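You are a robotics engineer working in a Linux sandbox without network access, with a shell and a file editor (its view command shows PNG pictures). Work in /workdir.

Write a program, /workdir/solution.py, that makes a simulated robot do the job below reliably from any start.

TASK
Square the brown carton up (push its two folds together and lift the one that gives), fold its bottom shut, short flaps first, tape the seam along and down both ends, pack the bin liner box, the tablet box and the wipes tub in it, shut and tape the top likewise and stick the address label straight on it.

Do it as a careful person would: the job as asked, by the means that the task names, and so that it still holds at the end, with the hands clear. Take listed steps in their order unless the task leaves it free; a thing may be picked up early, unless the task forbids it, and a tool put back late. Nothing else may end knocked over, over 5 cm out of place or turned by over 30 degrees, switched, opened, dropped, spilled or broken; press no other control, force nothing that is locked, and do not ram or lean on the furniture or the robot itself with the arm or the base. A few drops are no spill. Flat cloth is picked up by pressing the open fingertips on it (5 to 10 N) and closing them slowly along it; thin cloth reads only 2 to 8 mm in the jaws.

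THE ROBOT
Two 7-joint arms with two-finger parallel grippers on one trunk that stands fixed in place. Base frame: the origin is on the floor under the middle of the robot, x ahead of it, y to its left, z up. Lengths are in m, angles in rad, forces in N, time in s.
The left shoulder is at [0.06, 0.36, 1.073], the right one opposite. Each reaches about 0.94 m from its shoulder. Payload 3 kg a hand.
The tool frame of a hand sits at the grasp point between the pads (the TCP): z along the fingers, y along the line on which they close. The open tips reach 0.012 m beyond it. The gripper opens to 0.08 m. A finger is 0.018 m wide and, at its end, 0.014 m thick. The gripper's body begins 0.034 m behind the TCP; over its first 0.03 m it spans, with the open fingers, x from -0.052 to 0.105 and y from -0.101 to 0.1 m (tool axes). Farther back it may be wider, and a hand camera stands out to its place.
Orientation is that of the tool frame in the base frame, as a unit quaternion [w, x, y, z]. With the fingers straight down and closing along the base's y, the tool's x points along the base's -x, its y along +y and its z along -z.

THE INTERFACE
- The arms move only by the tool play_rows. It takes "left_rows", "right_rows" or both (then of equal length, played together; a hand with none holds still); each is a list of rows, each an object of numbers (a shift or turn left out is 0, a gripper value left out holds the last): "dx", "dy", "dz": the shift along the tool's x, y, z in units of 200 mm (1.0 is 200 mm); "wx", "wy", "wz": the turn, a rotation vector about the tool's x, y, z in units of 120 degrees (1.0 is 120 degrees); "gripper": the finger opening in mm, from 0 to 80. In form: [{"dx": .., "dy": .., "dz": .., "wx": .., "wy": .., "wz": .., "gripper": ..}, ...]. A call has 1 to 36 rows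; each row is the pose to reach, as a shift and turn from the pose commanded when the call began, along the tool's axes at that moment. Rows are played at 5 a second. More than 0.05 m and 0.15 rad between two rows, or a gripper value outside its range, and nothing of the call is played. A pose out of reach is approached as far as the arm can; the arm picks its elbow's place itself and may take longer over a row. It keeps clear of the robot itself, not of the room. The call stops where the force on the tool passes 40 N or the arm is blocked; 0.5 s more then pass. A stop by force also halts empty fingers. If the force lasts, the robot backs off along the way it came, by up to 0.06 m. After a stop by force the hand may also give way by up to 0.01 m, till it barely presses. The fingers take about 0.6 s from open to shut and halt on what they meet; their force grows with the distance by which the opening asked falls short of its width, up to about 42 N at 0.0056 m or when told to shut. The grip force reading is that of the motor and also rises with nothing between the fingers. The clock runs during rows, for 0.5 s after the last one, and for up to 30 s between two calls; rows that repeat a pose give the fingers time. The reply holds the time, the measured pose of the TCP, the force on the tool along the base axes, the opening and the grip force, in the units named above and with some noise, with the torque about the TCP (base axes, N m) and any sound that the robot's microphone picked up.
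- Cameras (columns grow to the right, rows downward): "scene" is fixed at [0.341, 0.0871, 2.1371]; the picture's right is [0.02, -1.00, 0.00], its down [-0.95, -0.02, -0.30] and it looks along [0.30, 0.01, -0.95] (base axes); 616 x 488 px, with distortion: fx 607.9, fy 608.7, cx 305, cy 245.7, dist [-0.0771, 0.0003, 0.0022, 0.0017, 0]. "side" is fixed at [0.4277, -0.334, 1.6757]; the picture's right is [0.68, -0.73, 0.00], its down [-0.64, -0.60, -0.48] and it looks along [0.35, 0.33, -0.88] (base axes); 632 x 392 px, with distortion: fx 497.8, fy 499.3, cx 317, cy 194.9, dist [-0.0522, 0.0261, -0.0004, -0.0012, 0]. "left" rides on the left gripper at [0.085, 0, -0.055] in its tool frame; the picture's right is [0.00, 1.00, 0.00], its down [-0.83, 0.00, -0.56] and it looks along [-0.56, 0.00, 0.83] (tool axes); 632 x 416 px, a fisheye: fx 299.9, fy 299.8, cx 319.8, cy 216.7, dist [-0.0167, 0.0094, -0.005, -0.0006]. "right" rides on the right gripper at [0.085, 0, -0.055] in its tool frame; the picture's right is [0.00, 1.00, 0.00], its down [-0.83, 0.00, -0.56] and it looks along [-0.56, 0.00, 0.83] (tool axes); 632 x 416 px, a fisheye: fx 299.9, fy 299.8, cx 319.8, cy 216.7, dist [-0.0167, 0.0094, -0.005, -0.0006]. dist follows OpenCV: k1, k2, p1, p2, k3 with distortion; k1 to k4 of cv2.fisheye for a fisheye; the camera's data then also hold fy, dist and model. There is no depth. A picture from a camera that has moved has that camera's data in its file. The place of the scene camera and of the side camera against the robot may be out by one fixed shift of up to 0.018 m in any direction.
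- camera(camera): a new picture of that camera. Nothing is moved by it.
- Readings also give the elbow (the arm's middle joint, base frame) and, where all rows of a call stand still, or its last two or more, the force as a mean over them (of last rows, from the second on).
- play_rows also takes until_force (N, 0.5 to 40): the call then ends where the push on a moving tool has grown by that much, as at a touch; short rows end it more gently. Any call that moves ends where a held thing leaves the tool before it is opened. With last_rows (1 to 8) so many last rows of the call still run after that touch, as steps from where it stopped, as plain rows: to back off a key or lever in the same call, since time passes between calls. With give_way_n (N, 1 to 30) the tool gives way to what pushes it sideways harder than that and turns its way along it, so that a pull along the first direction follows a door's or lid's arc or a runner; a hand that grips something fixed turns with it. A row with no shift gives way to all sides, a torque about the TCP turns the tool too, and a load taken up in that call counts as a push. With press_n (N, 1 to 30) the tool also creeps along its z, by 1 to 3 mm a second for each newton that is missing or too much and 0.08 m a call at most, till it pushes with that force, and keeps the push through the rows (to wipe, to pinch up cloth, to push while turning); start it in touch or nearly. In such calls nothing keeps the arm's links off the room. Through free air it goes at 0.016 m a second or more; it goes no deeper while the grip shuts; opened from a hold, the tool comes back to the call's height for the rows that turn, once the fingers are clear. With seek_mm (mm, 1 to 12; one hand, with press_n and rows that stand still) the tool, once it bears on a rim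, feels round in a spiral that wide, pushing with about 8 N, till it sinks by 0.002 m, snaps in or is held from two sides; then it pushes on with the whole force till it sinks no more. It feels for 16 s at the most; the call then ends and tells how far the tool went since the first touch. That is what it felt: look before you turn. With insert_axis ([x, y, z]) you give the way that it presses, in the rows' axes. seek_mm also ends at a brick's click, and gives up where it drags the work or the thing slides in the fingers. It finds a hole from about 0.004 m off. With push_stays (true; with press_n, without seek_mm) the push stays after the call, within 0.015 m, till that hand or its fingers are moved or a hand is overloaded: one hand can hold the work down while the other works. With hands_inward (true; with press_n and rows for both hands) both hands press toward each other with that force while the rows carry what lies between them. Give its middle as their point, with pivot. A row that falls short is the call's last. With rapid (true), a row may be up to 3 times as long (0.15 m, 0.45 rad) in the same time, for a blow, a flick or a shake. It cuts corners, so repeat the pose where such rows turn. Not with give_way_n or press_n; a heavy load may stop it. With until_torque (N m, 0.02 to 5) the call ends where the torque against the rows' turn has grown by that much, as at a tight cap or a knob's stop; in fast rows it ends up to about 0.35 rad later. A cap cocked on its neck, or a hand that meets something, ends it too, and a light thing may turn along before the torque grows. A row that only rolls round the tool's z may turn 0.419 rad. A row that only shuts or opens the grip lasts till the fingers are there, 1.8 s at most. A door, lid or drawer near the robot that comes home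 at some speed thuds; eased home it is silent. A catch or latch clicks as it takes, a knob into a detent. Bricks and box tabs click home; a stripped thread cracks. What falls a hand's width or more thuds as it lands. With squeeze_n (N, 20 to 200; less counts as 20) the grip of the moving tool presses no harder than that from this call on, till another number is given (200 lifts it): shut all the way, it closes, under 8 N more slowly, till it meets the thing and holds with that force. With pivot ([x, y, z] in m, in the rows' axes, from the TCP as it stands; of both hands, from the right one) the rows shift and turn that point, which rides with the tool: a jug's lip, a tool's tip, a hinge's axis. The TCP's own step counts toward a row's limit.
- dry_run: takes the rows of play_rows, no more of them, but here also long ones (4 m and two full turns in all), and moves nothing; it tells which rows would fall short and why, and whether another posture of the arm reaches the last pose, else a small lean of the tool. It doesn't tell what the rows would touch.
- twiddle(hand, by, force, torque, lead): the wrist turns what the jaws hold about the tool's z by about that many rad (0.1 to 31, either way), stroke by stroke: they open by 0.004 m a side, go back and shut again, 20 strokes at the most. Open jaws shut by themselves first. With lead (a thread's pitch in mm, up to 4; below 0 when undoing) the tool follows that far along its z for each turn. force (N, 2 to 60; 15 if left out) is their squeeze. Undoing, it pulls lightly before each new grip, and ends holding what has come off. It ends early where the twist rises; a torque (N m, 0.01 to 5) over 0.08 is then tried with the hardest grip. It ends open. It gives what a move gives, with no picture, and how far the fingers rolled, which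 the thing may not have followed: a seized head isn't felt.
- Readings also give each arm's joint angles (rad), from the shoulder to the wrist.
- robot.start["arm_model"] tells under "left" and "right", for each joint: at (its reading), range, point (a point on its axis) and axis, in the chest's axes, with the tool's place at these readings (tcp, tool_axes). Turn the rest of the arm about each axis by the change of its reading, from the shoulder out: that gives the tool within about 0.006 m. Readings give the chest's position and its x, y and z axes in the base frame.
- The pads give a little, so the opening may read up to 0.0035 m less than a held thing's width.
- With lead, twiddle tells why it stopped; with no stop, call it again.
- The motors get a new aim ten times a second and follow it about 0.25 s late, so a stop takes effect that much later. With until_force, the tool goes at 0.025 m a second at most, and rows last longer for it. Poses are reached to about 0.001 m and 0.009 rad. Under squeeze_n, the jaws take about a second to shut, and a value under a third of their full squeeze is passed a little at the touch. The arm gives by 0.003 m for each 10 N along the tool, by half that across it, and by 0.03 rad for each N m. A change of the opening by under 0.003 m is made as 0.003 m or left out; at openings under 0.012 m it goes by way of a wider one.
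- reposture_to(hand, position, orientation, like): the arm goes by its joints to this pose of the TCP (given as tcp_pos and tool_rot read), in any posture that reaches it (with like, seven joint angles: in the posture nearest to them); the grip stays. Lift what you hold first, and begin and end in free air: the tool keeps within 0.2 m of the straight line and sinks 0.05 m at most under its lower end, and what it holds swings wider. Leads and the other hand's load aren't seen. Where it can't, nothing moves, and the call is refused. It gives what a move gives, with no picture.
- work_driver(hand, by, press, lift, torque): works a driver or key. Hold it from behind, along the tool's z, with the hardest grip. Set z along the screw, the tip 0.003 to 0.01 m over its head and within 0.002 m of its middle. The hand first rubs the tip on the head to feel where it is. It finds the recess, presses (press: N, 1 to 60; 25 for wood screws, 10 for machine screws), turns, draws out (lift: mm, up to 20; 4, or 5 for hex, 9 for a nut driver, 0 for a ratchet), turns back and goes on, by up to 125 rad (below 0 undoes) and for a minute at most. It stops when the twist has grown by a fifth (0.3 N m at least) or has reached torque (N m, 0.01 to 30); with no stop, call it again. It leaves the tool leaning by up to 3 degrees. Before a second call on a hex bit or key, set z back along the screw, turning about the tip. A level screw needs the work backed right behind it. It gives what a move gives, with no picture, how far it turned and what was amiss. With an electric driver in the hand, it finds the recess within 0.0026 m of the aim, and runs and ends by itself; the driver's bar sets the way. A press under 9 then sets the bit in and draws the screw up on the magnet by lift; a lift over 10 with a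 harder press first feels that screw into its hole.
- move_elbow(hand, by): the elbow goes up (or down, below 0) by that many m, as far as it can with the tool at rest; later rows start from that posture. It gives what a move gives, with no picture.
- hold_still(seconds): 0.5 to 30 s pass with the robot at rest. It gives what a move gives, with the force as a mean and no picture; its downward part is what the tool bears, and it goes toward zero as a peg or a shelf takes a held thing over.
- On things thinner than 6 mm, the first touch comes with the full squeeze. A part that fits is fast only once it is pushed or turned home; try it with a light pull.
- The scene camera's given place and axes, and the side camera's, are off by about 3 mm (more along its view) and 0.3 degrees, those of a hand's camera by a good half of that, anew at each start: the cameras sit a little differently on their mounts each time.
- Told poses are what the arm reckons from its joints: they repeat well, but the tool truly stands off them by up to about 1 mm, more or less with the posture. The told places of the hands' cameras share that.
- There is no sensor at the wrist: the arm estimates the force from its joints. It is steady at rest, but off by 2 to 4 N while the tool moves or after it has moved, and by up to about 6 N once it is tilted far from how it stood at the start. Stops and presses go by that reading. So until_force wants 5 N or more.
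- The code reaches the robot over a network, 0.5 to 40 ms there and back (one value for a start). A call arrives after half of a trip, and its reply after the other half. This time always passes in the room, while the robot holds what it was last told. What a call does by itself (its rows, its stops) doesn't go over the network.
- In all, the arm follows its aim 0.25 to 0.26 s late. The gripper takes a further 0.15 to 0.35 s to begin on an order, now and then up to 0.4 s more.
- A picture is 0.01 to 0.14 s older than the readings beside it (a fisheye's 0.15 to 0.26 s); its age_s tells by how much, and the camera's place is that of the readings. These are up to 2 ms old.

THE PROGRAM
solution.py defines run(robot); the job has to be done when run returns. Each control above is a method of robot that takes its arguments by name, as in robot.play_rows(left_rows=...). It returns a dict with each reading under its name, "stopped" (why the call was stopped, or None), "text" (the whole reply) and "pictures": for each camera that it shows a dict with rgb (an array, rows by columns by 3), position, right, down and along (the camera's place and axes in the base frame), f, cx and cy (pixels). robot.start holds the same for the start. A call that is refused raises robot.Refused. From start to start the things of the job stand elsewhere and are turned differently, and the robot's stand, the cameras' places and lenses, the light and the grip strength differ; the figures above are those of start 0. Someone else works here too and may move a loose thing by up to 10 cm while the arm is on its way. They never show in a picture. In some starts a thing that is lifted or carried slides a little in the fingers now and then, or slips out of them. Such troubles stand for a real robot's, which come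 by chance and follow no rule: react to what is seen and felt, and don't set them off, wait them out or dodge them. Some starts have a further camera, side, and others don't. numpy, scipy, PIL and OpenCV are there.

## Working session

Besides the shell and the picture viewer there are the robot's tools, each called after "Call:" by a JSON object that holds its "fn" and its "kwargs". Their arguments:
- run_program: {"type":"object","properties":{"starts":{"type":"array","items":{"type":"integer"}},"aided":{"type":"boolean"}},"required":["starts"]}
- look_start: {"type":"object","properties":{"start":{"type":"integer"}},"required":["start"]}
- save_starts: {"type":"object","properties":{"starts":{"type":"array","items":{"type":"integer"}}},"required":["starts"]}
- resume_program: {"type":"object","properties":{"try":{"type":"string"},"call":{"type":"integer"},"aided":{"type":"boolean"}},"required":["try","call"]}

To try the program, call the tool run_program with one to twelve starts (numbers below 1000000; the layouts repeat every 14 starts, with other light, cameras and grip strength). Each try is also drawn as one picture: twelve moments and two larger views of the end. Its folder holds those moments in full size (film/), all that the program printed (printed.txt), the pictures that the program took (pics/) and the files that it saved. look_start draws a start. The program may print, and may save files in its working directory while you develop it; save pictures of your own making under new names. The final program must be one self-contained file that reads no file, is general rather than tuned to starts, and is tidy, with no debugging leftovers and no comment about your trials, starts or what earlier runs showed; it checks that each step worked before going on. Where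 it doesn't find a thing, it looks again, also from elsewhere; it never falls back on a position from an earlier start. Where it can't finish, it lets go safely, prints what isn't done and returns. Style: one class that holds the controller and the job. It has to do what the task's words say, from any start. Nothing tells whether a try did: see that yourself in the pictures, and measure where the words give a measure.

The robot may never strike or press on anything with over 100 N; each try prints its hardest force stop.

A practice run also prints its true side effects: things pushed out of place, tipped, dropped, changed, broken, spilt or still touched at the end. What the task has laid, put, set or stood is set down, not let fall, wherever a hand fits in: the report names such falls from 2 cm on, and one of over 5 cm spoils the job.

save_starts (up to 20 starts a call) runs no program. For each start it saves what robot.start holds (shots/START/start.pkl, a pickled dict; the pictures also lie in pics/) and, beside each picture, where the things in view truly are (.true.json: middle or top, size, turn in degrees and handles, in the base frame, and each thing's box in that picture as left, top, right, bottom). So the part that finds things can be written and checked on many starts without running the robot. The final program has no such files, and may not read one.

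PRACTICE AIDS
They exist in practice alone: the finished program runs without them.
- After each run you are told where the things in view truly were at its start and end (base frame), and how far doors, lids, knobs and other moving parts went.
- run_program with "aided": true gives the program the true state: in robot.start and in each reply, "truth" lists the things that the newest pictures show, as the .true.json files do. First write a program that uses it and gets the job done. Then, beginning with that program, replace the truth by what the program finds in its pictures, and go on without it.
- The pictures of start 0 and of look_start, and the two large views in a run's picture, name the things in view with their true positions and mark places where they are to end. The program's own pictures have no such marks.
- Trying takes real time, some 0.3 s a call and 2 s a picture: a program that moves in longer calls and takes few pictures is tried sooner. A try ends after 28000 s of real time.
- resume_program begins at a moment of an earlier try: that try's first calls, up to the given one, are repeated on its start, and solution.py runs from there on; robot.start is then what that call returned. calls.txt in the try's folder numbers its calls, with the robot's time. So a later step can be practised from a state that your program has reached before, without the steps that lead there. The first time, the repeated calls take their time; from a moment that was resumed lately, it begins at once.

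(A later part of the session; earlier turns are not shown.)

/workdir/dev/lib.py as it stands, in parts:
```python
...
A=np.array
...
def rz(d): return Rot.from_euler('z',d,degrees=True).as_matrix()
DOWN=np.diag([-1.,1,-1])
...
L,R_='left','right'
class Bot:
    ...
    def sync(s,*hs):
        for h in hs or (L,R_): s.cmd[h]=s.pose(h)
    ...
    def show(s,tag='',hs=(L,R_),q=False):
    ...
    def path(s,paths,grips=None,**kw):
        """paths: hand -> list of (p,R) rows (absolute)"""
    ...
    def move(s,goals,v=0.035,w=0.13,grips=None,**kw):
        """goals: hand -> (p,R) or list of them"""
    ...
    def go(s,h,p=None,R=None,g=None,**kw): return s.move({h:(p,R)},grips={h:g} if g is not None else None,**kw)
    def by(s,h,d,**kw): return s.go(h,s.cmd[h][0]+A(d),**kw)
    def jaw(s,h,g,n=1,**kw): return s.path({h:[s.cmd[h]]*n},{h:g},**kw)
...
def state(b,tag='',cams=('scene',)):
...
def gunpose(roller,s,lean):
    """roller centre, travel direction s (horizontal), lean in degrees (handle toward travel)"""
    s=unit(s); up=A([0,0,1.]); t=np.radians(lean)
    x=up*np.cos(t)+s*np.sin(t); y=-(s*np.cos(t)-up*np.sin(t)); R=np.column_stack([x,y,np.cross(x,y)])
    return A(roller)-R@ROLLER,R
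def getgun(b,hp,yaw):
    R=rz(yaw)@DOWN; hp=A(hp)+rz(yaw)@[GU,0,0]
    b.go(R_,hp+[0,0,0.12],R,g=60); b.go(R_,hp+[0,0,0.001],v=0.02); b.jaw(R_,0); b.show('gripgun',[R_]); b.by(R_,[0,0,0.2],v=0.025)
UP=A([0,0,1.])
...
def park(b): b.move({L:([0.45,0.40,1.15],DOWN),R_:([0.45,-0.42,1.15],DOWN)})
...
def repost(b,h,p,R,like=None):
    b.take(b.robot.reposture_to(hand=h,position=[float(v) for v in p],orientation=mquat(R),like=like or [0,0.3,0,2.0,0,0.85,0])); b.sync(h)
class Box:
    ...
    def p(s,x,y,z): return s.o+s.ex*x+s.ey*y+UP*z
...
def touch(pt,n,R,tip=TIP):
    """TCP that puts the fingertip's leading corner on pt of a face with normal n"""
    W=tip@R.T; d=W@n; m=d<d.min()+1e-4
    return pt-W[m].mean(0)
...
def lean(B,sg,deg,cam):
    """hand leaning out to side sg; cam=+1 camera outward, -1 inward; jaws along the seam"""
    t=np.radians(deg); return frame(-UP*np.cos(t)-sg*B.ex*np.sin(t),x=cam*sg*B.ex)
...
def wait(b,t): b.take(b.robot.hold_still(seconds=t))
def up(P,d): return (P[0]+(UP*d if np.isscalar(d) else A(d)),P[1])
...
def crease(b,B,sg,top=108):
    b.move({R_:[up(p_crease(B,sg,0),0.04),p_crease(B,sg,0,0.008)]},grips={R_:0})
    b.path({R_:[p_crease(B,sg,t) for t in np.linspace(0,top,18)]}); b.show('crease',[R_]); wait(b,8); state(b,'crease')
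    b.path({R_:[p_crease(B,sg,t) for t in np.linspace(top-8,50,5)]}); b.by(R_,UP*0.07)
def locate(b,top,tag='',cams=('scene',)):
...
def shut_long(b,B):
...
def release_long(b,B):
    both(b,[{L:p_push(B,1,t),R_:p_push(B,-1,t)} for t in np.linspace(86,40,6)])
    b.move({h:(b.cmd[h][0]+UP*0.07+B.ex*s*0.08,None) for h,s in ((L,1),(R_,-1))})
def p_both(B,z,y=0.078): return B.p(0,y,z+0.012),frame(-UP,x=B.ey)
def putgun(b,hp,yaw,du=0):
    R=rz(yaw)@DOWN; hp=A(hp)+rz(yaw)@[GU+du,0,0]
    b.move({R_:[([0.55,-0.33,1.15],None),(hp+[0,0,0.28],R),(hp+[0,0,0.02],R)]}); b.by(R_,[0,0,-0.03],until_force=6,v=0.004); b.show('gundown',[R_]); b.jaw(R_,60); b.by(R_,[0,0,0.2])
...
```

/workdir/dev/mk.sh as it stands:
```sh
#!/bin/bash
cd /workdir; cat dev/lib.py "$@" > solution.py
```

Call:
{"fn": "resume_program", "kwargs": {"try": "036_start0", "call": 194, "aided": true}}

```text
start 0: the program ran to its end; ended at 445 s after 43 calls; force stops 0; side effects: none; picture: runs/037_start0/film.png
truly, at the start (base frame, m): brown carton middle [0.74, 0.025, 0.752], turned -90.0 degrees; bin liner box middle [0.708, 0.396, 0.772], turned 97.0 degrees; brown carton inside top [0.695, 0.025, 0.828], turned -90.0 degrees; tablet box middle [0.768, 0.261, 0.775], turned -127.0 degrees; wipes tub middle [0.607, 0.333, 0.785], turned 42.0 degrees; address label middle [0.875, 0.31, 0.825], turned -90.0 degrees; brown carton back bottom flap middle [0.651, -0.125, 0.761], turned to 0.0 degrees (shut 90.0, open 0.0); brown carton front bottom flap middle [0.651, 0.025, 0.752], turned to 0.0 degrees (shut 90.0, open 0.0); brown carton left bottom flap middle [0.655, 0.06, 0.758], turned to 0.0 degrees (shut 90.0, open 0.0)
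truly, at the end (base frame, m): brown carton middle [0.667, -0.157, 0.802], turned 179.0 degrees; bin liner box middle [0.609, -0.091, 0.78], turned 85.0 degrees; brown carton inside top [0.668, -0.08, 0.758], turned 179.0 degrees; tablet box middle [0.679, -0.11, 0.78], turned -91.0 degrees; wipes tub middle [0.667, -0.041, 0.789], turned 41.0 degrees; address label middle [0.875, 0.31, 0.825], turned -90.0 degrees; brown carton back top flap middle [0.663, 0.022, 0.881], turned to -42.4 degrees (shut 90.0, open 0.0); brown carton left top flap middle [0.776, -0.082, 0.887], turned to 1.2 degrees (shut 90.0, open 0.0); brown carton right top flap middle [0.554, -0.079, 0.887], turned to 1.0 degrees (shut 90.0, open 0.0); brown carton front top flap middle [0.667, -0.183, 0.881], turned to -42.2 degrees (shut 90.0, open 0.0); brown carton back wall middle [0.663, -0.003, 0.802], turned to 92.5 degrees (shut 90.0, open 0.0); brown carton left wall middle [0.777, -0.082, 0.802], turned to 87.5 degrees (shut 90.0, open 0.0); brown carton right wall middle [0.553, -0.079, 0.802], turned to 87.5 degrees (shut 90.0, open 0.0); brown carton back bottom flap middle [0.662, -0.042, 0.752], turned to 90.0 degrees (shut 90.0, open 0.0); brown carton right bottom flap middle [0.591, -0.078, 0.755], turned to 89.8 degrees (shut 90.0, open 0.0); brown carton left bottom flap middle [0.739, -0.083, 0.755], turned to 89.8 degrees (shut 90.0, open 0.0)
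truly, parts that move: brown carton back bottom flap turns from 90 (shut) to 0 (open) degrees: 0 at the start, 0 to 90.2 on the way, 90 at the end; brown carton front bottom flap turns from 90 (shut) to 0 (open) degrees: 0 at the start, 0 to 90.3 on the way, 90.1 at the end; brown carton left bottom flap turns from 90 (shut) to 0 (open) degrees: 0 at the start, 0 to 89.9 on the way, 89.8 at the end; brown carton front top flap turns from 90 (shut) to 0 (open) degrees: 0.9 at the start, -73.8 to 0.9 on the way, -42.2 at the end; brown carton right top flap turns from 90 (shut) to 0 (open) degrees: 1.1 at the start, 1 to 1.1 on the way, 1 at the end; brown carton back top flap turns from 90 (shut) to 0 (open) degrees: 0.5 at the start, -74.1 to 0.5 on the way, -42.4 at the end; brown carton left top flap turns from 90 (shut) to 0 (open) degrees: 1.3 at the start, 1.2 to 1.3 on the way, 1.2 at the end; brown carton back wall turns from 90 (shut) to 0 (open) degrees: 92.5 at the start, 92.5 to 92.5 on the way, 92.5 at the end
e[0.0 -0.3 -0.6] F[-1.0 -0.7 1.4] w44.3 T[0.23 0.06 0.01] q[-2.34 -1.44 1.83 1.70 1.77 1.59 0.80]
in t=387 |l [664 -92 855] e[-0.9 -0.2 -0.1] F[-0.6 0.4 1.4] w44.3 T[0.09 0.02 -0.03] q[-1.75 -1.46 1.74 1.42 1.85 1.45 1.48]
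tilted t=389 |l [630 -91 812] e[-1.0 0.0 0.1] F[-0.8 0.4 -0.3] w44.3 T[0.01 0.05 0.01] q[-2.01 -1.46 1.89 1.11 1.77 1.78 1.71]
set t=390 |l [630 -92 803] e[-1.3 -0.5 0.1] F[-2.0 0.7 0.8] w44.3
   front [0.667, -0.157, 0.802] 179.0 t90 lW=87.5 bW=92.5 lB=89.9 rB=89.9 fB=90.2 bB=90.1 rT=1.1 fT=-42.2 bT=-42.4 
out t=395 |l [664 -92 1005] e[-0.7 0.3 -0.5] F[0.1 -0.8 0.0] w57.4
   front [0.667, -0.157, 0.802] 179.0 t90 lW=87.5 bW=92.5 rB=89.9 fB=90.2 bB=90.1 lT=1.2 rT=1.1 fT=-42.2 bT=-42.4 
[('bin liner box', [0.617, -0.091, 0.78], 89.0, 0)]
grip t=403 |l [770 261 803] e[2.0 -0.3 10.3] F[-7.8 -1.9 20.2] w42.0 T[0.95 -1.30 0.15] q[-2.49 -1.53 1.77 1.07 1.67 1.79 0.54]
in t=411 |l [664 -107 857] e[-0.4 1.2 0.4] F[-1.6 0.1 -0.5] w42.0 T[0.05 -0.10 0.07] q[-1.76 -1.44 1.77 1.41 1.89 1.43 1.48]
tilted t=414 |l [674 -107 819] e[1.9 1.5 9.9] F[3.4 -0.9 17.6] w41.8 T[0.09 0.54 0.07] q[-1.75 -1.46 1.85 1.42 1.94 1.25 1.38]
set t=415 |l [676 -107 817] e[4.2 1.5 17.6] F[7.8 -0.4 28.3] w41.8
   front [0.667, -0.157, 0.802] 179.0 t90 lW=87.5 bW=92.5 lB=89.8 rB=89.7 fB=90.1 bB=90.1 lT=1.2 rT=1.1 fT=-42.2 
out t=420 |l [665 -106 1007] e[0.2 1.5 0.2] F[0.4 -0.3 -0.8] w53.8
   front [0.667, -0.157, 0.802] 179.0 t90 lW=87.5 bW=92.5 lB=89.8 fB=90.1 bB=90.1 lT=1.2 rT=1.0 fT=-42.2 bT=-42.3 
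[('bin liner box', [0.609, -0.091, 0.78], 85.0, 0), ('tablet box', [0.679, -0.11, 0.78], -91.0, 5)]
grip t=428 |l [607 333 814] e[0.4 -0.4 0.5] F[-1.3 -0.7 2.4] w47.3 T[-0.01 -0.01 0.05] q[-1.81 -1.45 1.74 2.10 1.55 1.37 0.82]
in t=436 |l [667 -42 877] e[1.2 -1.0 -0.2] F[-0.6 -0.8 0.3] w47.3 T[0.03 0.02 -0.12] q[-1.76 -1.48 1.64 1.34 1.47 1.52 1.60]
tilted t=438 |l [667 -41 827] e[1.3 -0.4 -0.1] F[0.1 0.0 -0.8] w47.3 T[-0.08 0.03 -0.04] q[-1.77 -1.49 1.75 1.33 1.45 1.41 1.61]
set t=439 |l [667 -42 821] e[1.3 -0.9 2.4] F[0.5 -0.9 6.1] w47.3
   front [0.667, -0.157, 0.802] 179.0 t90 lW=87.5 bW=92.5 lB=89.8 rB=89.8 fB=90.1 bB=90.1 lT=1.2 rT=1.0 bT=-47.9 
out t=445 |l [666 -41 1027] e[-0.1 0.1 -0.1] F[-0.1 0.5 -2.1] w60.2
   front [0.667, -0.157, 0.802] 179.0 t90 lW=87.5 bW=92.5 lB=89.8 rB=89.8 bB=90.0 lT=1.2 rT=1.0 fT=-42.2 bT=-42.4 
[('bin liner box', [0.609, -0.091, 0.78], 85.0, 0), ('tablet box', [0.679, -0.11, 0.78], -91.0, 5), ('wipes tub', [0.667, -0.041, 0.789], 41.0, 0)]
```

```bash
cd /workdir; head -8 runs/037_start0/printed.txt | cut -c1-330
```

```text
start t=360 |l [665 13 982] e[0.0 0.0 0.0] F[-0.5 -0.9 -0.4] w0.0 T[0.00 -0.03 -0.01] q[-0.30 0.81 1.05 1.58 -0.64 1.09 -0.72] |r [664 -172 981] e[0.0 0.0 0.0] F[-0.6 1.0 -0.3] w0.0 T[-0.09 -0.15 0.08] q[0.28 0.32 -0.00 1.89 0.17 0.90 -1.40]
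a t=369 |l [550 250 1099] e[0.3 -0.5 -0.7] F[-0.5 -0.9 0.6] w0.0 T[0.05 -0.02 -0.07] q[-1.88 0.29 2.17 2.17 -0.26 1.15 0.42] |r [500 -400 1100] e[0.4 -0.4 0.0] F[0.3 -0.8 -0.7] w0.0 T[0.12 0.08 -0.14] q[0.07 -0.35 -0.15 2.36 -0.05 1.12 -0.05]
b t=372 |l [600 300 1050] e[0.0 0.0 0.0] F[-0.5 1.3 0.7] w0.0 T[-0.21 -0.09 0.01] q[-1.76 -1.41 1.24 2.00 1.28 1.80 0.89] |r [500 -400 1100] e[0.4 -0.3 0.0] F[0.9 -0.4 0.1] w0.0 T[-0.02 0.15 -0.15] q[0.07 -0.35 -0.15 2.36 -0.05 1.12 -0.05]
grip t=379 |l [708 396 787] e[0.0 -0.3 -0.6] F[-1.0 -0.7 1.4] w44.3 T[0.23 0.06 0.01] q[-2.34 -1.44 1.83 1.70 1.77 1.59 0.80]
in t=387 |l [664 -92 855] e[-0.9 -0.2 -0.1] F[-0.6 0.4 1.4] w44.3 T[0.09 0.02 -0.03] q[-1.75 -1.46 1.74 1.42 1.85 1.45 1.48]
tilted t=389 |l [630 -91 812] e[-1.0 0.0 0.1] F[-0.8 0.4 -0.3] w44.3 T[0.01 0.05 0.01] q[-2.01 -1.46 1.89 1.11 1.77 1.78 1.71]
set t=390 |l [630 -92 803] e[-1.3 -0.5 0.1] F[-2.0 0.7 0.8] w44.3
   front [0.667, -0.157, 0.802] 179.0 t90 lW=87.5 bW=92.5 lB=89.9 rB=89.9 fB=90.2 bB=90.1 rT=1.1 fT=-42.2 bT=-42.4 
```

View /workdir/runs/037_start0/film.png

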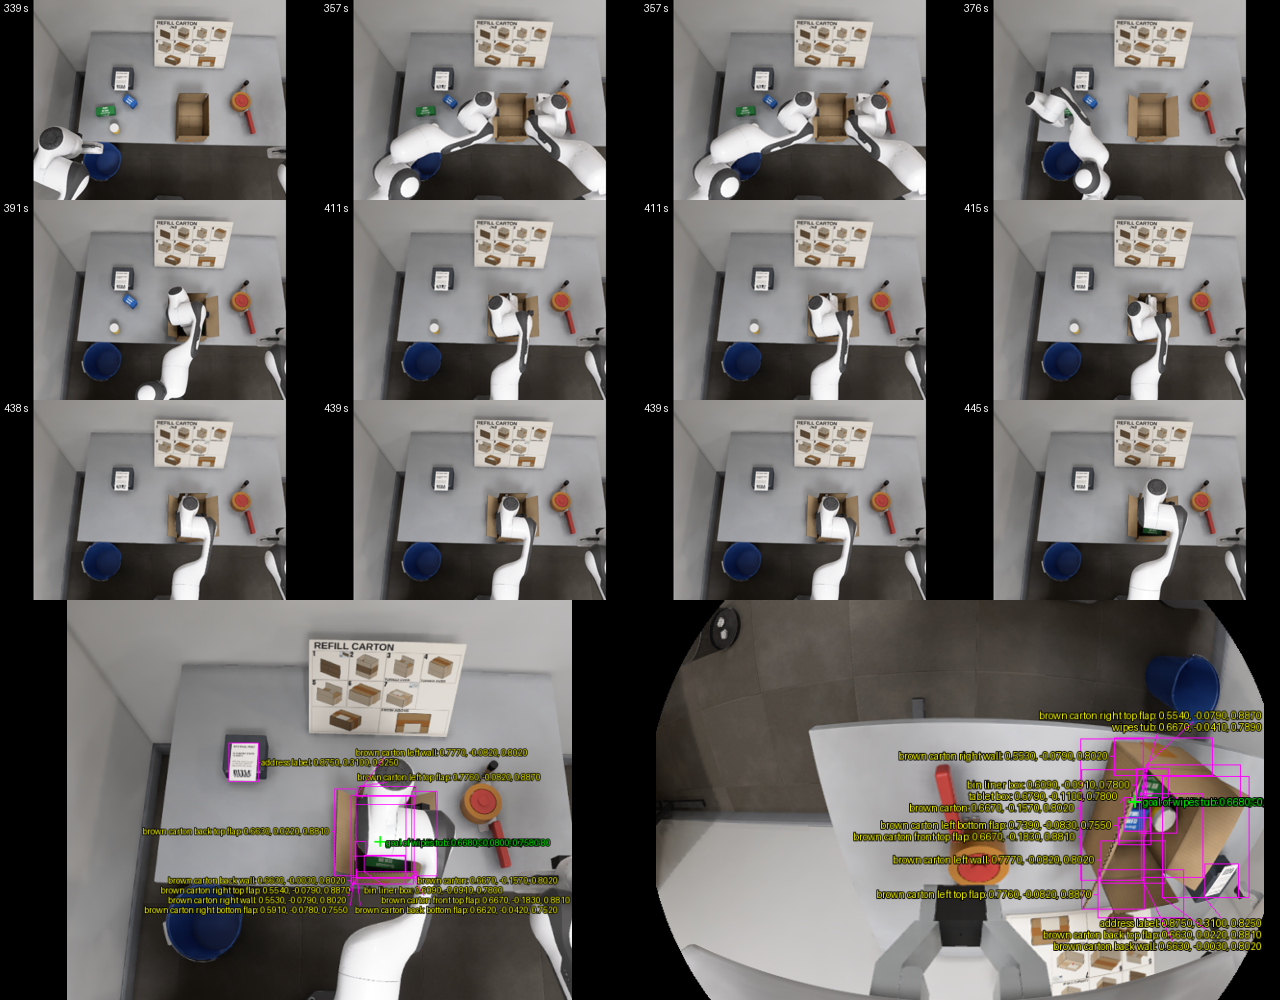

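```bash
cd /workdir; for r in 027 029 033 034 035; do echo == $r; sed -n '/^def run/,$p' runs/${r}_start0/solution.py; done; tail -3 runs/037_start0/calls.txt
```

```text
== 027
def run(robot):
    b=Bot(robot); B=locate(b,0.9265)
    crease(b,B,-1); B=locate(b,0.9265,cams=('right',)); crease(b,B,1);  B=locate(b,0.9265,cams=('right',))
    shut_long(b,B)
== 029
def run(robot):
    b=Bot(robot); B=Box([0.668,-0.0835],86,0.9265)
    shut_long(b,B)
== 033
def run(robot):
    b=Bot(robot); B=Box([0.679,-0.0935],87,0.9265); ROLLER[0]-=0.007
    def G(y,z,le=0): return gunpose(B.p(0,y,z),B.ey,le)
    b.cmd[R_]=G(0.09,0.012)
    b.path({R_:[G(0.09+0.01*t,0.012-0.003*t,50*t) for t in np.linspace(0,1,14)[1:]]}); b.show('lean',[R_],q=True)
    b.path({R_:[G(y,z,50) for y,z in ((0.106,0.010),(0.112,0.011),(0.118,0.010),(0.123,0.006),(0.125,0.0),(0.124,-0.006),(0.122,-0.012))]}); b.show('edge',[R_],q=True)
    b.path({R_:[G(0.119,z,50) for z in np.linspace(-0.018,-0.06,8)]}); b.show('down',q=True); state(b,'down',('scene','side'))
    for le in (44,38,32,26,20,14):
        al=np.radians(90-le); d=max(0.012,0.028*np.cos(np.radians(113)-al))
        b.path({R_:[G(0.107+d,-0.06,le)]*3}); b.show(f'le{le}',[R_],q=True)
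    b.path({R_:[G(0.135+0.008*i,-0.06-0.002*i,14) for i in range(6)]}); b.show('away',q=True)
    b.by(R_,[-0.03,-0.1,0.0]); b.show('away2',[R_]); state(b,'away',('scene','side'))
== 034
def run(robot):
    b=Bot(robot); B=Box([0.685,-0.092],89,0.9265); b.sync()
    b.by(L,[0,0.03,0.06]); b.go(L,[0.5,0.2,1.15],DOWN,g=80)
    putgun(b,[0.66,-0.419,0.779],10,-0.007); T=state(b,'taped',('scene','side')); print(list(T))
    b.go(R_,*b.campose(B.p(0,0.26,0.10),B.p(0,0.113,-0.03),up=(0,1,0))); b.show('look',[R_]); state(b,'near',('right',))
    b.go(R_,[0.5,-0.3,1.15],DOWN)
== 035
def run(robot):
    b=Bot(robot)
    roll(b,[0.682,-0.09],[0,1],(0.1135,0.089),(0,0.125),55,-1,[0.66,-0.08],0.0785,46,leave=False); T=state(b,'lying',('scene','side'))
    roll(b,[0.66,-0.08],[0,1],(0.089,0.1135),(-0.021,0.1135),55,-1,[0.665,-0.08],0.0785,46,come=False); park(b); T=state(b,'upright',('scene','side'))
235 443.2 s play_rows
236 444.8 s play_rows
237 444.8 s camera
```

```bash
cd /workdir; cat runs/034_start0/printed.txt | cut -c1-200 | head -60
```

```text
gundown t=297 |r [688 -415 779] e[0.0 0.0 0.0] F[0.2 -0.3 -4.1] w21.9
   >> stopped in row 8 (right hand): the force on the tool changed by as much as was asked; the commanded pose now l
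   front [0.678, -0.167, 0.876] 0.0 t90 lW=87.5 bW=92.5 lB=90.0 rB=90.0 fB=90.3 bB=90.3 fT=0.8 
['brown carton', 'bin liner box', 'brown carton inside', 'tablet box', 'address label', 'red tape gun', 'brown carton front bottom flap', 'brown carton front top flap', 'brown carton right bottom flap
look t=303 |r [495 -48 963] e[-0.0 1.6 -0.9] F[-2.4 0.3 0.7] w59.9
   front [0.678, -0.167, 0.876] 0.0 t90 lW=87.5 bW=92.5 lB=90.0 rB=90.0 fB=90.3 bB=90.3 fT=0.8 
```

```bash
cd /workdir; for r in 030 031 032; do echo == $r; sed -n '/^def run/,$p' runs/${r}_start0/solution.py; done;  cat runs/032_start0/printed.txt runs/033_start0/printed.txt| cut -c1-220 | head -60
```

```text
== 030
def run(robot):
    b=Bot(robot); B=Box([0.676,-0.0835],86,0.9265)
    b.cmd={L:p_push(B,1,91),R_:p_push(B,-1,91)}
    wait(b,8); release_long(b,B); state(b,'rel')
    b.move({L:[up(p_both(B,0.1),B.ex*0.05),p_both(B,0.06)],R_:([0.66,-0.40,1.05],rz(10)@DOWN)},grips={L:36,R_:60}); b.sync(L)
    b.go(L,*p_both(B,-0.003),v=0.01); b.show('both',q=True); state(b,'both',('left',))
    getgun(b,[0.66,-0.419,0.779],10); b.show('lifted',[R_],q=True)
    P=gunpose(B.p(0,-0.1135-0.012-0.02,-0.05),B.ey,0)
    b.move({R_:[([0.68,-0.36,1.12],None),([0.72,-0.30,1.18],P[1]),up(P,0.10),P]}); b.show('beside',q=True); state(b,'beside',('scene','side','right'))
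== 031
def run(robot):
    b=Bot(robot); B=Box([0.679,-0.0935],87,0.9265); ROLLER[0]-=0.007
    b.sync(R_)
    def G(y,z,le=0): return gunpose(B.p(0,y,z),B.ey,le)
    b.go(R_,*G(-0.138,-0.05),v=0.01); b.show('near',q=True)
    for y in (-0.130,-0.126,-0.122,-0.118,-0.114):
        b.path({R_:[G(y,-0.05)]*3}); b.show(f'y{y}',q=True)
    state(b,'press',('scene','side'))
    b.path({R_:[G(-0.117,z) for z in np.linspace(-0.045,-0.005,9)]}); b.show('up',q=True); state(b,'up',('scene',))
    b.path({R_:[G(-0.11-0.008*np.cos(a),0.008*np.sin(a)) for a in np.radians([0,30,60,90])]+[G(y,0.009) for y in np.linspace(-0.105,-0.06,8)]}); b.show('top',q=True); state(b,'top',('scene','side'))
== 032
def run(robot):
    b=Bot(robot); B=Box([0.679,-0.0935],87,0.9265); ROLLER[0]-=0.007
    def G(y,z,le=0): return gunpose(B.p(0,y,z),B.ey,le)
    b.cmd[R_]=G(-0.117,-0.011)
    b.path({R_:[G(-0.118,-0.005),G(-0.119,0.002),G(-0.119,0.009),G(-0.117,0.015),G(-0.112,0.018),G(-0.104,0.018),G(-0.098,0.018)]}); b.show('over',q=True)
    for z in (0.015,0.013,0.011):
        b.path({R_:[G(-0.098,z)]*3}); b.show(f'z{z}',[R_],q=True)
    b.path({R_:[G(y,0.012) for y in np.linspace(-0.095,-0.065,8)]}); b.show('top',q=True); state(b,'top',('scene','side'))
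    b.by(L,UP*0.03); b.move({L:[up(p_push(B,1,90,0,0.0),A([0,0.06,0.06]))]},grips={L:0}); state(b,'free',('scene','left'))
    R=lean(B,1,45,1); P=(touch(B.p(0.052,0.02,0.00175),UP,R),R)
    b.move({L:up(P,0.01)}); b.sync(L); b.move({L:up(P,-0.006)},v=0.005); b.show('anchor')
    b.path({R_:[G(y,0.012) for y in np.linspace(-0.06,0.09,20)]}); b.show('along',q=True); state(b,'along',('scene','side'))
over t=250 |l [598 -79 941] e[0.0 0.1 0.0] F[-3.2 -0.7 12.1] w35.7 T[0.14 -0.08 0.00] q[0.52 0.58 0.20 1.59 -0.13 0.98 0.69] |r [811 -102 1151] e[-0.0 -1.3 -0.9] F[-3.7 -0.4 -4.0] w21.9 T[0.17 -0.17 -0.20] q[0.24 0.75 -0
z0.015 t=251 |r [810 -102 1148] e[-0.5 -1.2 -0.1] F[-3.6 -0.5 -2.0] w21.9 T[0.13 -0.11 -0.21] q[0.24 0.76 -0.25 1.22 1.77 1.54 1.19]
z0.013 t=252 |r [810 -102 1148] e[-0.8 -1.1 1.8] F[-3.1 -0.6 2.9] w21.9 T[0.09 -0.09 -0.21] q[0.24 0.75 -0.25 1.22 1.77 1.54 1.19]
   >> heard: rip
z0.011 t=254 |r [810 -101 1148] e[-0.5 -1.0 3.4] F[-2.8 -1.0 6.1] w21.9 T[0.02 0.01 -0.17] q[0.24 0.76 -0.25 1.22 1.77 1.54 1.19]
top t=256 |l [598 -79 941] e[0.1 0.1 -0.4] F[-2.3 -0.9 11.2] w35.9 T[0.20 -0.12 0.01] q[0.52 0.58 0.20 1.59 -0.13 0.98 0.69] |r [777 -99 1148] e[-0.5 -0.5 2.4] F[-1.9 -1.1 3.5] w21.9 T[0.10 -0.12 -0.03] q[0.27 0.63 -0.24
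   >> heard: rip
   front [0.672, -0.17, 0.876] -3.0 t90 lW=87.4 bW=92.6 lB=90.0 rB=90.0 fB=90.3 bB=90.3 fT=1.3 bT=0.7 
   front [0.672, -0.169, 0.876] -3.0 t90 lW=87.4 bW=92.6 lB=90.0 rB=90.0 fB=90.3 bB=90.3 bT=1.1 
anchor t=262 |l [662 -38 943] e[0.0 0.2 6.3] F[-3.1 2.1 16.5] w0.0 |r [777 -99 1148] e[-0.6 -0.5 2.3] F[-3.1 -1.5 3.6] w21.9
along t=266 |l [662 -38 943] e[-0.1 0.0 6.3] F[-2.5 1.5 16.0] w0.0 T[0.02 0.00 0.00] q[-0.31 0.85 0.95 1.76 0.17 0.53 -1.41] |r [622 -91 1148] e[-0.7 -0.4 2.3] F[-2.8 -1.1 5.1] w21.9 T[0.01 0.03 -0.21] q[0.33 0.17 -0.20 
   >> heard: rip, rip, rip
   front [0.672, -0.17, 0.876] -3.0 t90 lW=87.4 bW=92.6 lB=90.0 rB=90.0 fB=90.3 bB=90.3 bT=0.6 
lean t=270 |r [442 -82 1095] e[-0.3 -1.1 0.5] F[-3.4 -1.1 2.8] w21.9 T[-0.08 -0.80 -0.26] q[0.37 -0.22 -0.13 2.65 1.78 1.36 -0.21]
   >> heard: rip
edge t=272 |r [419 -80 1072] e[-1.4 -0.5 -1.6] F[-8.0 -0.6 -4.0] w21.9 T[-0.02 0.66 -0.13] q[0.43 -0.23 -0.18 2.72 1.80 1.36 -0.24]
down t=274 |l [663 -38 943] e[0.9 0.0 -0.1] F[-0.1 0.1 15.6] w0.0 T[0.08 -0.03 0.05] q[-0.31 0.85 0.95 1.76 0.17 0.53 -1.41] |r [422 -80 1024] e[-1.4 -0.3 -1.5] F[-9.4 0.3 -3.6] w21.9 T[0.07 0.89 -0.24] q[0.42 -0.08 -0.1
   >> heard: rip
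   front [0.674, -0.17, 0.876] -2.0 t90 lW=87.4 bW=92.6 lB=90.0 rB=90.0 fB=90.3 bB=90.3 bT=0.7 
le44 t=275 |r [440 -81 1037] e[-1.5 -0.3 -1.9] F[-8.0 -0.3 -5.0] w21.9 T[0.10 0.59 -0.28] q[0.42 -0.08 -0.19 2.66 1.80 1.41 -0.21]
   >> heard: snap
le38 t=276 |r [456 -82 1050] e[-2.3 0.3 -0.5] F[-12.9 -1.2 0.5] w21.9 T[-0.20 0.78 -0.40] q[0.41 -0.07 -0.19 2.61 1.79 1.40 -0.06]
le32 t=277 |r [472 -82 1061] e[-3.7 0.9 0.6] F[-16.0 -0.2 3.8] w22.0 T[-0.11 0.81 -0.32] q[0.41 -0.06 -0.20 2.56 1.77 1.41 0.08]
le26 t=278 |r [489 -82 1071] e[-4.6 1.5 3.9] F[-21.0 0.1 13.9] w22.2 T[-0.11 0.89 -0.25] q[0.40 -0.03 -0.20 2.51 1.76 1.42 0.22]
le20 t=279 |r [509 -83 1080] e[-4.1 1.9 7.1] F[-19.5 0.9 17.8] w23.2 T[0.12 0.72 -0.18] q[0.39 0.00 -0.21 2.44 1.75 1.44 0.35]
le14 t=280 |r [529 -83 1085] e[-3.8 2.5 9.6] F[-19.8 0.6 22.3] w23.9 T[0.11 0.88 -0.26] q[0.38 0.04 -0.21 2.38 1.75 1.45 0.48]
away t=282 |l [665 -37 944] e[3.0 0.8 0.3] F[3.7 0.6 14.2] w0.0 T[0.07 -0.18 0.11] q[-0.31 0.85 0.95 1.76 0.17 0.53 -1.41] |r [487 -84 1064] e[0.1 -0.6 -1.6] F[-4.3 -1.4 -5.0] w21.9 T[0.25 -0.06 -0.09] q[0.39 -0.03 -0.20
away2 t=283 |r [457 -184 1064] e[-0.1 -0.5 -1.4] F[-3.0 -0.7 -4.7] w21.9
   front [0.681, -0.169, 0.876] -1.0 t90 lW=87.5 bW=92.5 lB=90.0 rB=90.0 fB=90.3 bB=90.3 
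```

```bash
cd /workdir; cat >> dev/lib.py <<'E'
def tape(b,B,hp,yaw):
    def G(y,z,le=0): return gunpose(B.p(0,y,z),B.ey,le)
    b.move({L:[up(p_both(B,0.1),B.ex*0.05),p_both(B,0.06)],R_:([hp[0],hp[1]+0.02,1.05],rz(yaw)@DOWN)},grips={L:36,R_:60}); b.sync(L)
    b.go(L,*p_both(B,-0.003),v=0.01); b.show('both',q=True); state(b,'both',('left',))
    getgun(b,hp,yaw); b.show('lifted',[R_],q=True)
    P=G(-0.146,-0.055)
    b.move({R_:[([0.68,-0.36,1.12],None),([0.72,-0.30,1.18],P[1]),up(P,0.10),P]}); b.show('beside',q=True)
    b.path({R_:[G(y,-0.055) for y in (-0.136,-0.128,-0.124,-0.12,-0.117,-0.117,-0.117)]}); b.show('press',q=True); state(b,'press',('scene','side'))
    b.path({R_:[G(-0.117,z) for z in np.linspace(-0.05,-0.011,8)]+[G(-0.118,-0.005),G(-0.119,0.002),G(-0.119,0.009),G(-0.117,0.015),G(-0.112,0.018),G(-0.104,0.018),G(-0.098,0.018)]}); b.show('over',[R_])
    b.path({R_:[G(-0.098,0.014),G(-0.098,0.012)]+[G(y,0.012) for y in np.linspace(-0.095,-0.065,8)]}); b.show('top'); state(b,'top',('scene',))
    R=lean(B,1,45,1); P=(touch(B.p(0.052,0.02,0.00175),UP,R),R)
    b.by(L,UP*0.03); b.move({L:[up(P,A([0,0.06,0.06])),up(P,0.01)]},grips={L:0}); b.sync(L); b.move({L:up(P,-0.006)},v=0.005); b.show('anchor')
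    b.path({R_:[G(y,0.012) for y in np.linspace(-0.06,0.09,20)]}); b.show('along',[R_])
    b.path({R_:[G(0.09+0.01*t,0.012-0.003*t,55*t) for t in np.linspace(0,1,14)[1:]]}); b.show('lean',[R_],q=True)
    b.path({R_:[G(y,z,55) for y,z in ((0.106,0.010),(0.112,0.011),(0.118,0.010),(0.123,0.006),(0.125,0.0),(0.124,-0.006),(0.122,-0.012))]+[G(0.119,z,55) for z in np.linspace(-0.018,-0.06,8)]}); b.show('down',[R_],q=True); state(b,'down',('scene','side'))
    for le in (50,46,42):
        b.path({R_:[G(0.119,-0.06,le)]*3}); b.show(f'le{le}',[R_])
    b.path({R_:[G(0.125+0.008*i,-0.06,42) for i in range(6)]}); b.show('away',q=True)
    b.by(R_,[-0.03,-0.1,0.03]); b.by(L,[0,0.03,0.06]); b.go(L,[0.5,0.2,1.15],DOWN,g=80)
    putgun(b,hp,yaw)
E
cat > dev/e1.py <<'E'
def run(robot):
    b=Bot(robot); B=Box([0.665,-0.080],89.0,0.8525)
    b.jaw(L,80,squeeze_n=200); repost(b,L,[0.55,0.3,1.1],rz(-90)@DOWN,[0,0.3,0,2.0,0,0.85,-1.57]); b.show('b',q=True)
    crease(b,B,-1); B=locate(b,0.8525,cams=('right',)); crease(b,B,1);  B=locate(b,0.8525,cams=('right',))
    shut_long(b,B); B=locate(b,0.8525); wait(b,8); release_long(b,B); B=locate(b,0.8525)
    tape(b,B,[0.66,-0.419,0.779],10); park(b); state(b,'end',('scene','side'))
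E
dev/mk.sh dev/e1.py
```

```text
(no output)
```

Call:
{"fn": "resume_program", "kwargs": {"try": "037_start0", "call": 237, "aided": true}}

```text
start 0: the program ran to its end; ended at 589 s after 75 calls; force stops 0; side effects: none; picture: runs/038_start0/film.png
truly, at the start (base frame, m): brown carton middle [0.74, 0.025, 0.752], turned -90.0 degrees; bin liner box middle [0.708, 0.396, 0.772], turned 97.0 degrees; brown carton inside top [0.695, 0.025, 0.828], turned -90.0 degrees; tablet box middle [0.768, 0.261, 0.775], turned -127.0 degrees; wipes tub middle [0.607, 0.333, 0.785], turned 42.0 degrees; address label middle [0.875, 0.31, 0.825], turned -90.0 degrees; brown carton back bottom flap middle [0.651, -0.125, 0.761], turned to 0.0 degrees (shut 90.0, open 0.0); brown carton front bottom flap middle [0.651, 0.025, 0.752], turned to 0.0 degrees (shut 90.0, open 0.0); brown carton left bottom flap middle [0.655, 0.06, 0.758], turned to 0.0 degrees (shut 90.0, open 0.0)
truly, at the end (base frame, m): brown carton middle [0.671, -0.154, 0.802], turned -180.0 degrees; address label middle [0.875, 0.31, 0.825], turned -90.0 degrees
truly, parts that move: brown carton back bottom flap turns from 90 (shut) to 0 (open) degrees: 0 at the start, 0 to 90.1 on the way, 90 at the end; brown carton front bottom flap turns from 90 (shut) to 0 (open) degrees: 0 at the start, 0 to 90.2 on the way, 90 at the end; brown carton left bottom flap turns from 90 (shut) to 0 (open) degrees: 0 at the start, 0 to 89.9 on the way, 89.7 at the end; brown carton front top flap turns from 90 (shut) to 0 (open) degrees: -42.2 at the start, -42.2 to 90.3 on the way, 90.2 at the end; brown carton back top flap turns from 90 (shut) to 0 (open) degrees: -42.4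 at the start, -46.5 to 90.3 on the way, 90.2 at the end; brown carton left top flap turns from 90 (shut) to 0 (open) degrees: 1.2 at the start, 0.9 to 107.8 on the way, 89.9 at the end; brown carton right top flap turns from 90 (shut) to 0 (open) degrees: 1.1 at the start, 1 to 106.7 on the way, 89.9 at the end; brown carton back wall turns from 90 (shut) to 0 (open) degrees: 92.5 at the start, 92.5 to 92.5 on the way, 92.5 at the end
0 |r [695 -412 780] e[0.4 0.4 -0.3] F[-0.1 0.2 -1.4] w21.9
lifted t=532 |r [694 -413 980] e[0.0 0.0 -0.2] F[0.0 0.1 -5.1] w21.9 T[-0.16 0.21 0.10] q[-0.07 0.36 -0.01 1.82 0.00 0.97 -0.26]
beside t=539 |l [589 -78 867] e[0.8 -1.0 5.5] F[-1.1 -0.3 11.6] w35.7 T[0.07 -0.05 -0.08] q[0.96 0.69 -0.31 1.64 0.26 0.85 0.54] |r [847 -78 998] e[0.2 -0.5 0.4] F[-3.7 -1.1 -4.7] w21.9 T[0.16 -0.05 -0.24] q[0.00 1.22 0.25 0.78 1.40 1.40 1.16]
press t=541 |l [589 -78 867] e[0.8 -1.0 5.5] F[-1.5 -0.2 11.7] w35.7 T[0.06 -0.04 -0.08] q[0.96 0.69 -0.31 1.64 0.26 0.85 0.54] |r [819 -78 999] e[1.5 -0.8 1.1] F[0.2 -1.0 -4.3] w21.9 T[0.16 -1.01 -0.29] q[-0.01 1.04 0.22 1.07 1.46 1.39 1.01]
   >> heard: rip
   front [0.67, -0.154, 0.802] -180.0 t90 bW=92.5 lB=89.7 rB=89.7 fB=90.0 bB=90.0 lT=89.7 rT=89.7 fT=90.0 bT=90.0 
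over t=544 |r [799 -79 1070] e[0.1 -1.1 -0.3] F[-3.6 -0.6 -5.8] w21.9
   >> heard: snap, rip, rip
top t=547 |l [589 -78 867] e[0.8 -1.0 5.2] F[-0.7 -0.7 10.6] w35.7 |r [766 -78 1065] e[0.6 -0.6 0.5] F[-2.2 -0.2 -1.3] w21.9
   front [0.67, -0.154, 0.802] -180.0 t90 bW=92.5 lB=89.7 rB=89.7 fB=90.0 bB=90.0 lT=90.0 rT=90.0 fT=90.3 bT=90.3 
anchor t=553 |l [647 -24 870] e[0.2 -0.3 6.5] F[-4.5 3.6 12.6] w0.0 |r [766 -78 1065] e[0.4 -0.5 0.5] F[-3.4 -0.8 -1.2] w21.9
along t=557 |r [611 -78 1065] e[0.2 -1.0 0.6] F[-2.6 -0.3 -1.3] w21.9
   >> heard: rip, rip, rip
lean t=560 |r [422 -78 1006] e[0.1 -0.7 1.5] F[-3.3 -0.2 0.8] w21.9 T[0.24 -0.74 -0.10] q[-0.13 0.01 0.35 2.66 1.77 1.47 -0.51]
   >> heard: rip
down t=564 |r [402 -78 935] e[-1.7 -0.4 0.0] F[-7.4 -0.5 -4.2] w21.9 T[0.25 0.68 -0.03] q[-0.12 0.22 0.34 2.66 1.76 1.45 -0.68]
   >> heard: rip, snap, rip
   front [0.671, -0.155, 0.802] -180.0 t90 lW=87.5 bW=92.5 rB=89.7 fB=90.0 bB=90.0 lT=89.9 rT=89.9 fT=90.2 bT=90.2 
le50 t=565 |r [415 -78 947] e[-1.3 -0.6 -0.0] F[-7.8 -0.8 -5.6] w21.9
le46 t=566 |r [426 -78 956] e[-1.1 -0.2 0.2] F[-8.2 -0.2 -4.6] w21.9
   >> heard: rip
le42 t=567 |r [438 -78 964] e[-1.1 -0.4 0.3] F[-9.5 -0.9 -3.8] w21.9
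   >> heard: snap
away t=569 |l [648 -24 870] e[1.1 -0.4 6.4] F[-1.7 2.8 12.9] w0.0 T[-0.08 0.07 0.07] q[0.08 0.70 0.47 1.79 0.91 0.54 -1.93] |r [393 -78 965] e[-0.1 -0.5 0.7] F[-3.9 -1.6 -4.6] w21.9 T[0.08 0.07 -0.15] q[-0.12 0.09 0.35 2.72 1.78 1.47 -0.40]
gundown t=583 |r [695 -413 780] e[0.0 0.0 0.0] F[-1.5 0.3 -1.6] w21.9
   >> stopped in row 7 (right hand): the force on the tool changed by as much as was asked; the commanded pose now l
   front [0.671, -0.154, 0.802] -180.0 t90
```

```bash
cd /workdir; head -42 runs/038_start0/printed.txt | cut -c1-200; ls runs/038_start0/film
```

```text
b t=449 |l [550 300 1100] e[0.0 0.0 0.0] F[-0.4 0.4 0.9] w80.0 T[-0.02 -0.03 -0.03] q[0.08 -0.18 0.04 2.20 0.01 1.12 -1.46] |r [500 -400 1100] e[0.0 0.0 0.1] F[0.0 0.6 0.3] w0.0 T[-0.17 -0.13 -0.02] q
crease t=457 |r [708 -86 846] e[-0.3 0.0 0.9] F[-1.0 0.2 2.9] w0.0
   front [0.669, -0.154, 0.802] 180.0 t90 lW=87.5 bW=92.5 lB=89.7 rB=89.7 fB=90.0 bB=90.0 lT=107.8 rT=1.0 fT=-42.2 bT=-42.4 
   front [0.669, -0.154, 0.802] 180.0 t90 lW=87.5 bW=92.5 lB=89.7 fB=90.0 bB=90.0 lT=63.8 rT=1.0 fT=-42.2 bT=-42.4 
   box [ 0.666  -0.0775] 90.0 shear [2.5]
crease t=474 |r [624 -83 848] e[1.8 -0.0 2.5] F[1.7 -0.7 2.3] w0.0
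   front [0.669, -0.156, 0.802] -180.0 t90 bW=92.5 lB=89.7 rB=89.7 fB=90.0 bB=90.0 lT=69.0 rT=106.7 fT=-42.1 bT=-42.4 
   front [0.669, -0.156, 0.802] -180.0 t90 lW=87.5 bW=92.5 rB=89.7 fB=90.0 bB=90.0 lT=63.7 rT=63.0 fT=-42.1 bT=-42.4 
   box [ 0.6655 -0.079 ] 90.0 shear [2.5]
hold t=490 |l [666 73 891] e[-0.3 0.0 0.2] F[-1.2 1.5 0.5] w0.0 |r [666 -96 859] e[0.5 0.3 2.3] F[-3.4 -1.2 2.9] w80.0
   front [0.669, -0.156, 0.802] -180.0 t90 lW=87.5 bW=92.5 lB=89.7 fB=90.0 bB=90.0 lT=96.8 rT=96.9 fT=-42.1 bT=-42.4 
A5 t=493 |l [666 8 913] e[0.5 0.4 0.9] F[0.1 5.6 2.7] w0.0 |r [666 -96 858] e[0.5 0.3 1.9] F[-2.3 -0.9 2.3] w80.0
   front [0.669, -0.156, 0.802] -180.0 t90 lW=87.5 bW=92.5 lB=89.7 fB=90.0 bB=90.0 lT=97.2 rT=97.3 fT=-42.1 bT=5.0 
A40 t=495 |l [666 -28 910] e[0.1 0.0 1.5] F[-1.5 4.1 6.4] w0.0 |r [666 -97 858] e[1.0 -0.0 2.0] F[-0.7 -1.7 2.0] w80.0
   front [0.67, -0.157, 0.802] -180.0 t90 lW=87.5 bW=92.5 lB=89.7 fB=90.0 bB=90.0 lT=97.1 rT=97.3 fT=-42.1 bT=38.4 
A70 t=497 |l [666 -47 889] e[0.3 -0.1 2.3] F[-0.6 2.1 8.4] w0.0 |r [666 -97 858] e[1.0 -0.0 2.1] F[-0.5 -1.5 2.5] w80.0
   front [0.67, -0.157, 0.802] -180.0 t90 lW=87.5 bW=92.5 lB=89.7 fB=90.0 bB=90.0 lT=96.9 rT=97.2 fT=-42.1 bT=67.9 
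out t=499 |l [666 -47 888] e[0.2 -0.3 1.9] F[0.3 0.9 7.1] w0.0 |r [666 -140 956] e[0.0 -0.7 -0.1] F[-0.3 0.6 -0.5] w80.0
   front [0.67, -0.157, 0.802] -180.0 t90 lW=87.5 bW=92.5 rB=89.7 fB=90.0 bB=90.0 lT=87.4 rT=89.1 fT=-42.1 bT=68.3 
A90 t=501 |l [666 -54 869] e[0.2 -0.6 5.1] F[-2.4 1.2 12.0] w0.0 |r [666 -139 956] e[0.1 -0.4 0.1] F[-0.4 0.5 -0.5] w80.0
   front [0.67, -0.157, 0.802] -180.0 t90 lW=87.5 bW=92.5 rB=89.7 fB=90.0 bB=90.0 lT=90.0 rT=90.0 fT=-42.1 bT=90.3 
B90 t=507 |l [667 -52 869] e[1.1 1.2 4.9] F[-2.3 3.0 10.9] w0.0 |r [667 -101 871] e[1.2 -1.6 3.9] F[-0.2 -3.0 3.1] w0.0
   front [0.67, -0.154, 0.802] -180.0 t90 lW=87.5 bW=92.5 rB=89.7 fB=90.0 bB=90.0 lT=90.0 rT=90.0 fT=88.7 bT=90.3 
   front [0.67, -0.154, 0.802] -180.0 t90 lW=87.5 bW=92.5 rB=89.7 fB=90.0 bB=90.0 lT=90.0 rT=90.0 fT=88.7 bT=90.3 
   box [ 0.6665 -0.0775] 90.0 shear [2.5]
   front [0.67, -0.154, 0.802] -180.0 t90 lW=87.5 bW=92.5 lB=89.7 fB=90.0 bB=90.0 lT=88.7 rT=88.7 fT=51.5 bT=52.9 
   box [ 0.6665 -0.0775] 90.0 shear [2.5]
both t=525 |l [589 -78 867] e[0.8 -0.9 5.6] F[-1.0 -0.5 11.5] w35.3 T[0.05 -0.07 -0.08] q[0.96 0.69 -0.31 1.64 0.26 0.85 0.54] |r [661 -400 1049] e[0.7 -0.5 -0.8] F[0.8 0.8 0.2] w60.4 T[0.01 0.06 0.03
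   front [0.67, -0.154, 0.802] -180.0 t90 lW=87.5 bW=92.5 lB=89.7 rB=89.7 fB=90.0 bB=90.0 lT=89.7 rT=89.7 fT=90.0 bT=90.0 
gripgun t=530 |r [695 -412 780] e[0.4 0.4 -0.3] F[-0.1 0.2 -1.4] w21.9
lifted t=532 |r [694 -413 980] e[0.0 0.0 -0.2] F[0.0 0.1 -5.1] w21.9 T[-0.16 0.21 0.10] q[-0.07 0.36 -0.01 1.82 0.00 0.97 -0.26]
beside t=539 |l [589 -78 867] e[0.8 -1.0 5.5] F[-1.1 -0.3 11.6] w35.7 T[0.07 -0.05 -0.08] q[0.96 0.69 -0.31 1.64 0.26 0.85 0.54] |r [847 -78 998] e[0.2 -0.5 0.4] F[-3.7 -1.1 -4.7] w21.9 T[0.16 -0.05 -
press t=541 |l [589 -78 867] e[0.8 -1.0 5.5] F[-1.5 -0.2 11.7] w35.7 T[0.06 -0.04 -0.08] q[0.96 0.69 -0.31 1.64 0.26 0.85 0.54] |r [819 -78 999] e[1.5 -0.8 1.1] F[0.2 -1.0 -4.3] w21.9 T[0.16 -1.01 -0.
   >> heard: rip
   front [0.67, -0.154, 0.802] -180.0 t90 bW=92.5 lB=89.7 rB=89.7 fB=90.0 bB=90.0 lT=89.7 rT=89.7 fT=90.0 bT=90.0 
over t=544 |r [799 -79 1070] e[0.1 -1.1 -0.3] F[-3.6 -0.6 -5.8] w21.9
   >> heard: snap, rip, rip
top t=547 |l [589 -78 867] e[0.8 -1.0 5.2] F[-0.7 -0.7 10.6] w35.7 |r [766 -78 1065] e[0.6 -0.6 0.5] F[-2.2 -0.2 -1.3] w21.9
   front [0.67, -0.154, 0.802] -180.0 t90 bW=92.5 lB=89.7 rB=89.7 fB=90.0 bB=90.0 lT=90.0 rT=90.0 fT=90.3 bT=90.3 
anchor t=553 |l [647 -24 870] e[0.2 -0.3 6.5] F[-4.5 3.6 12.6] w0.0 |r [766 -78 1065] e[0.4 -0.5 0.5] F[-3.4 -0.8 -1.2] w21.9
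along t=557 |r [611 -78 1065] e[0.2 -1.0 0.6] F[-2.6 -0.3 -1.3] w21.9
   >> heard: rip, rip, rip
00_359s.png
01_379s.png
02_423s.png
03_449s.png
04_466s.png
05_482s.png
06_507s.png
07_519s.png
08_541s.png
09_547s.png
10_589s.png
11_589s.png
```

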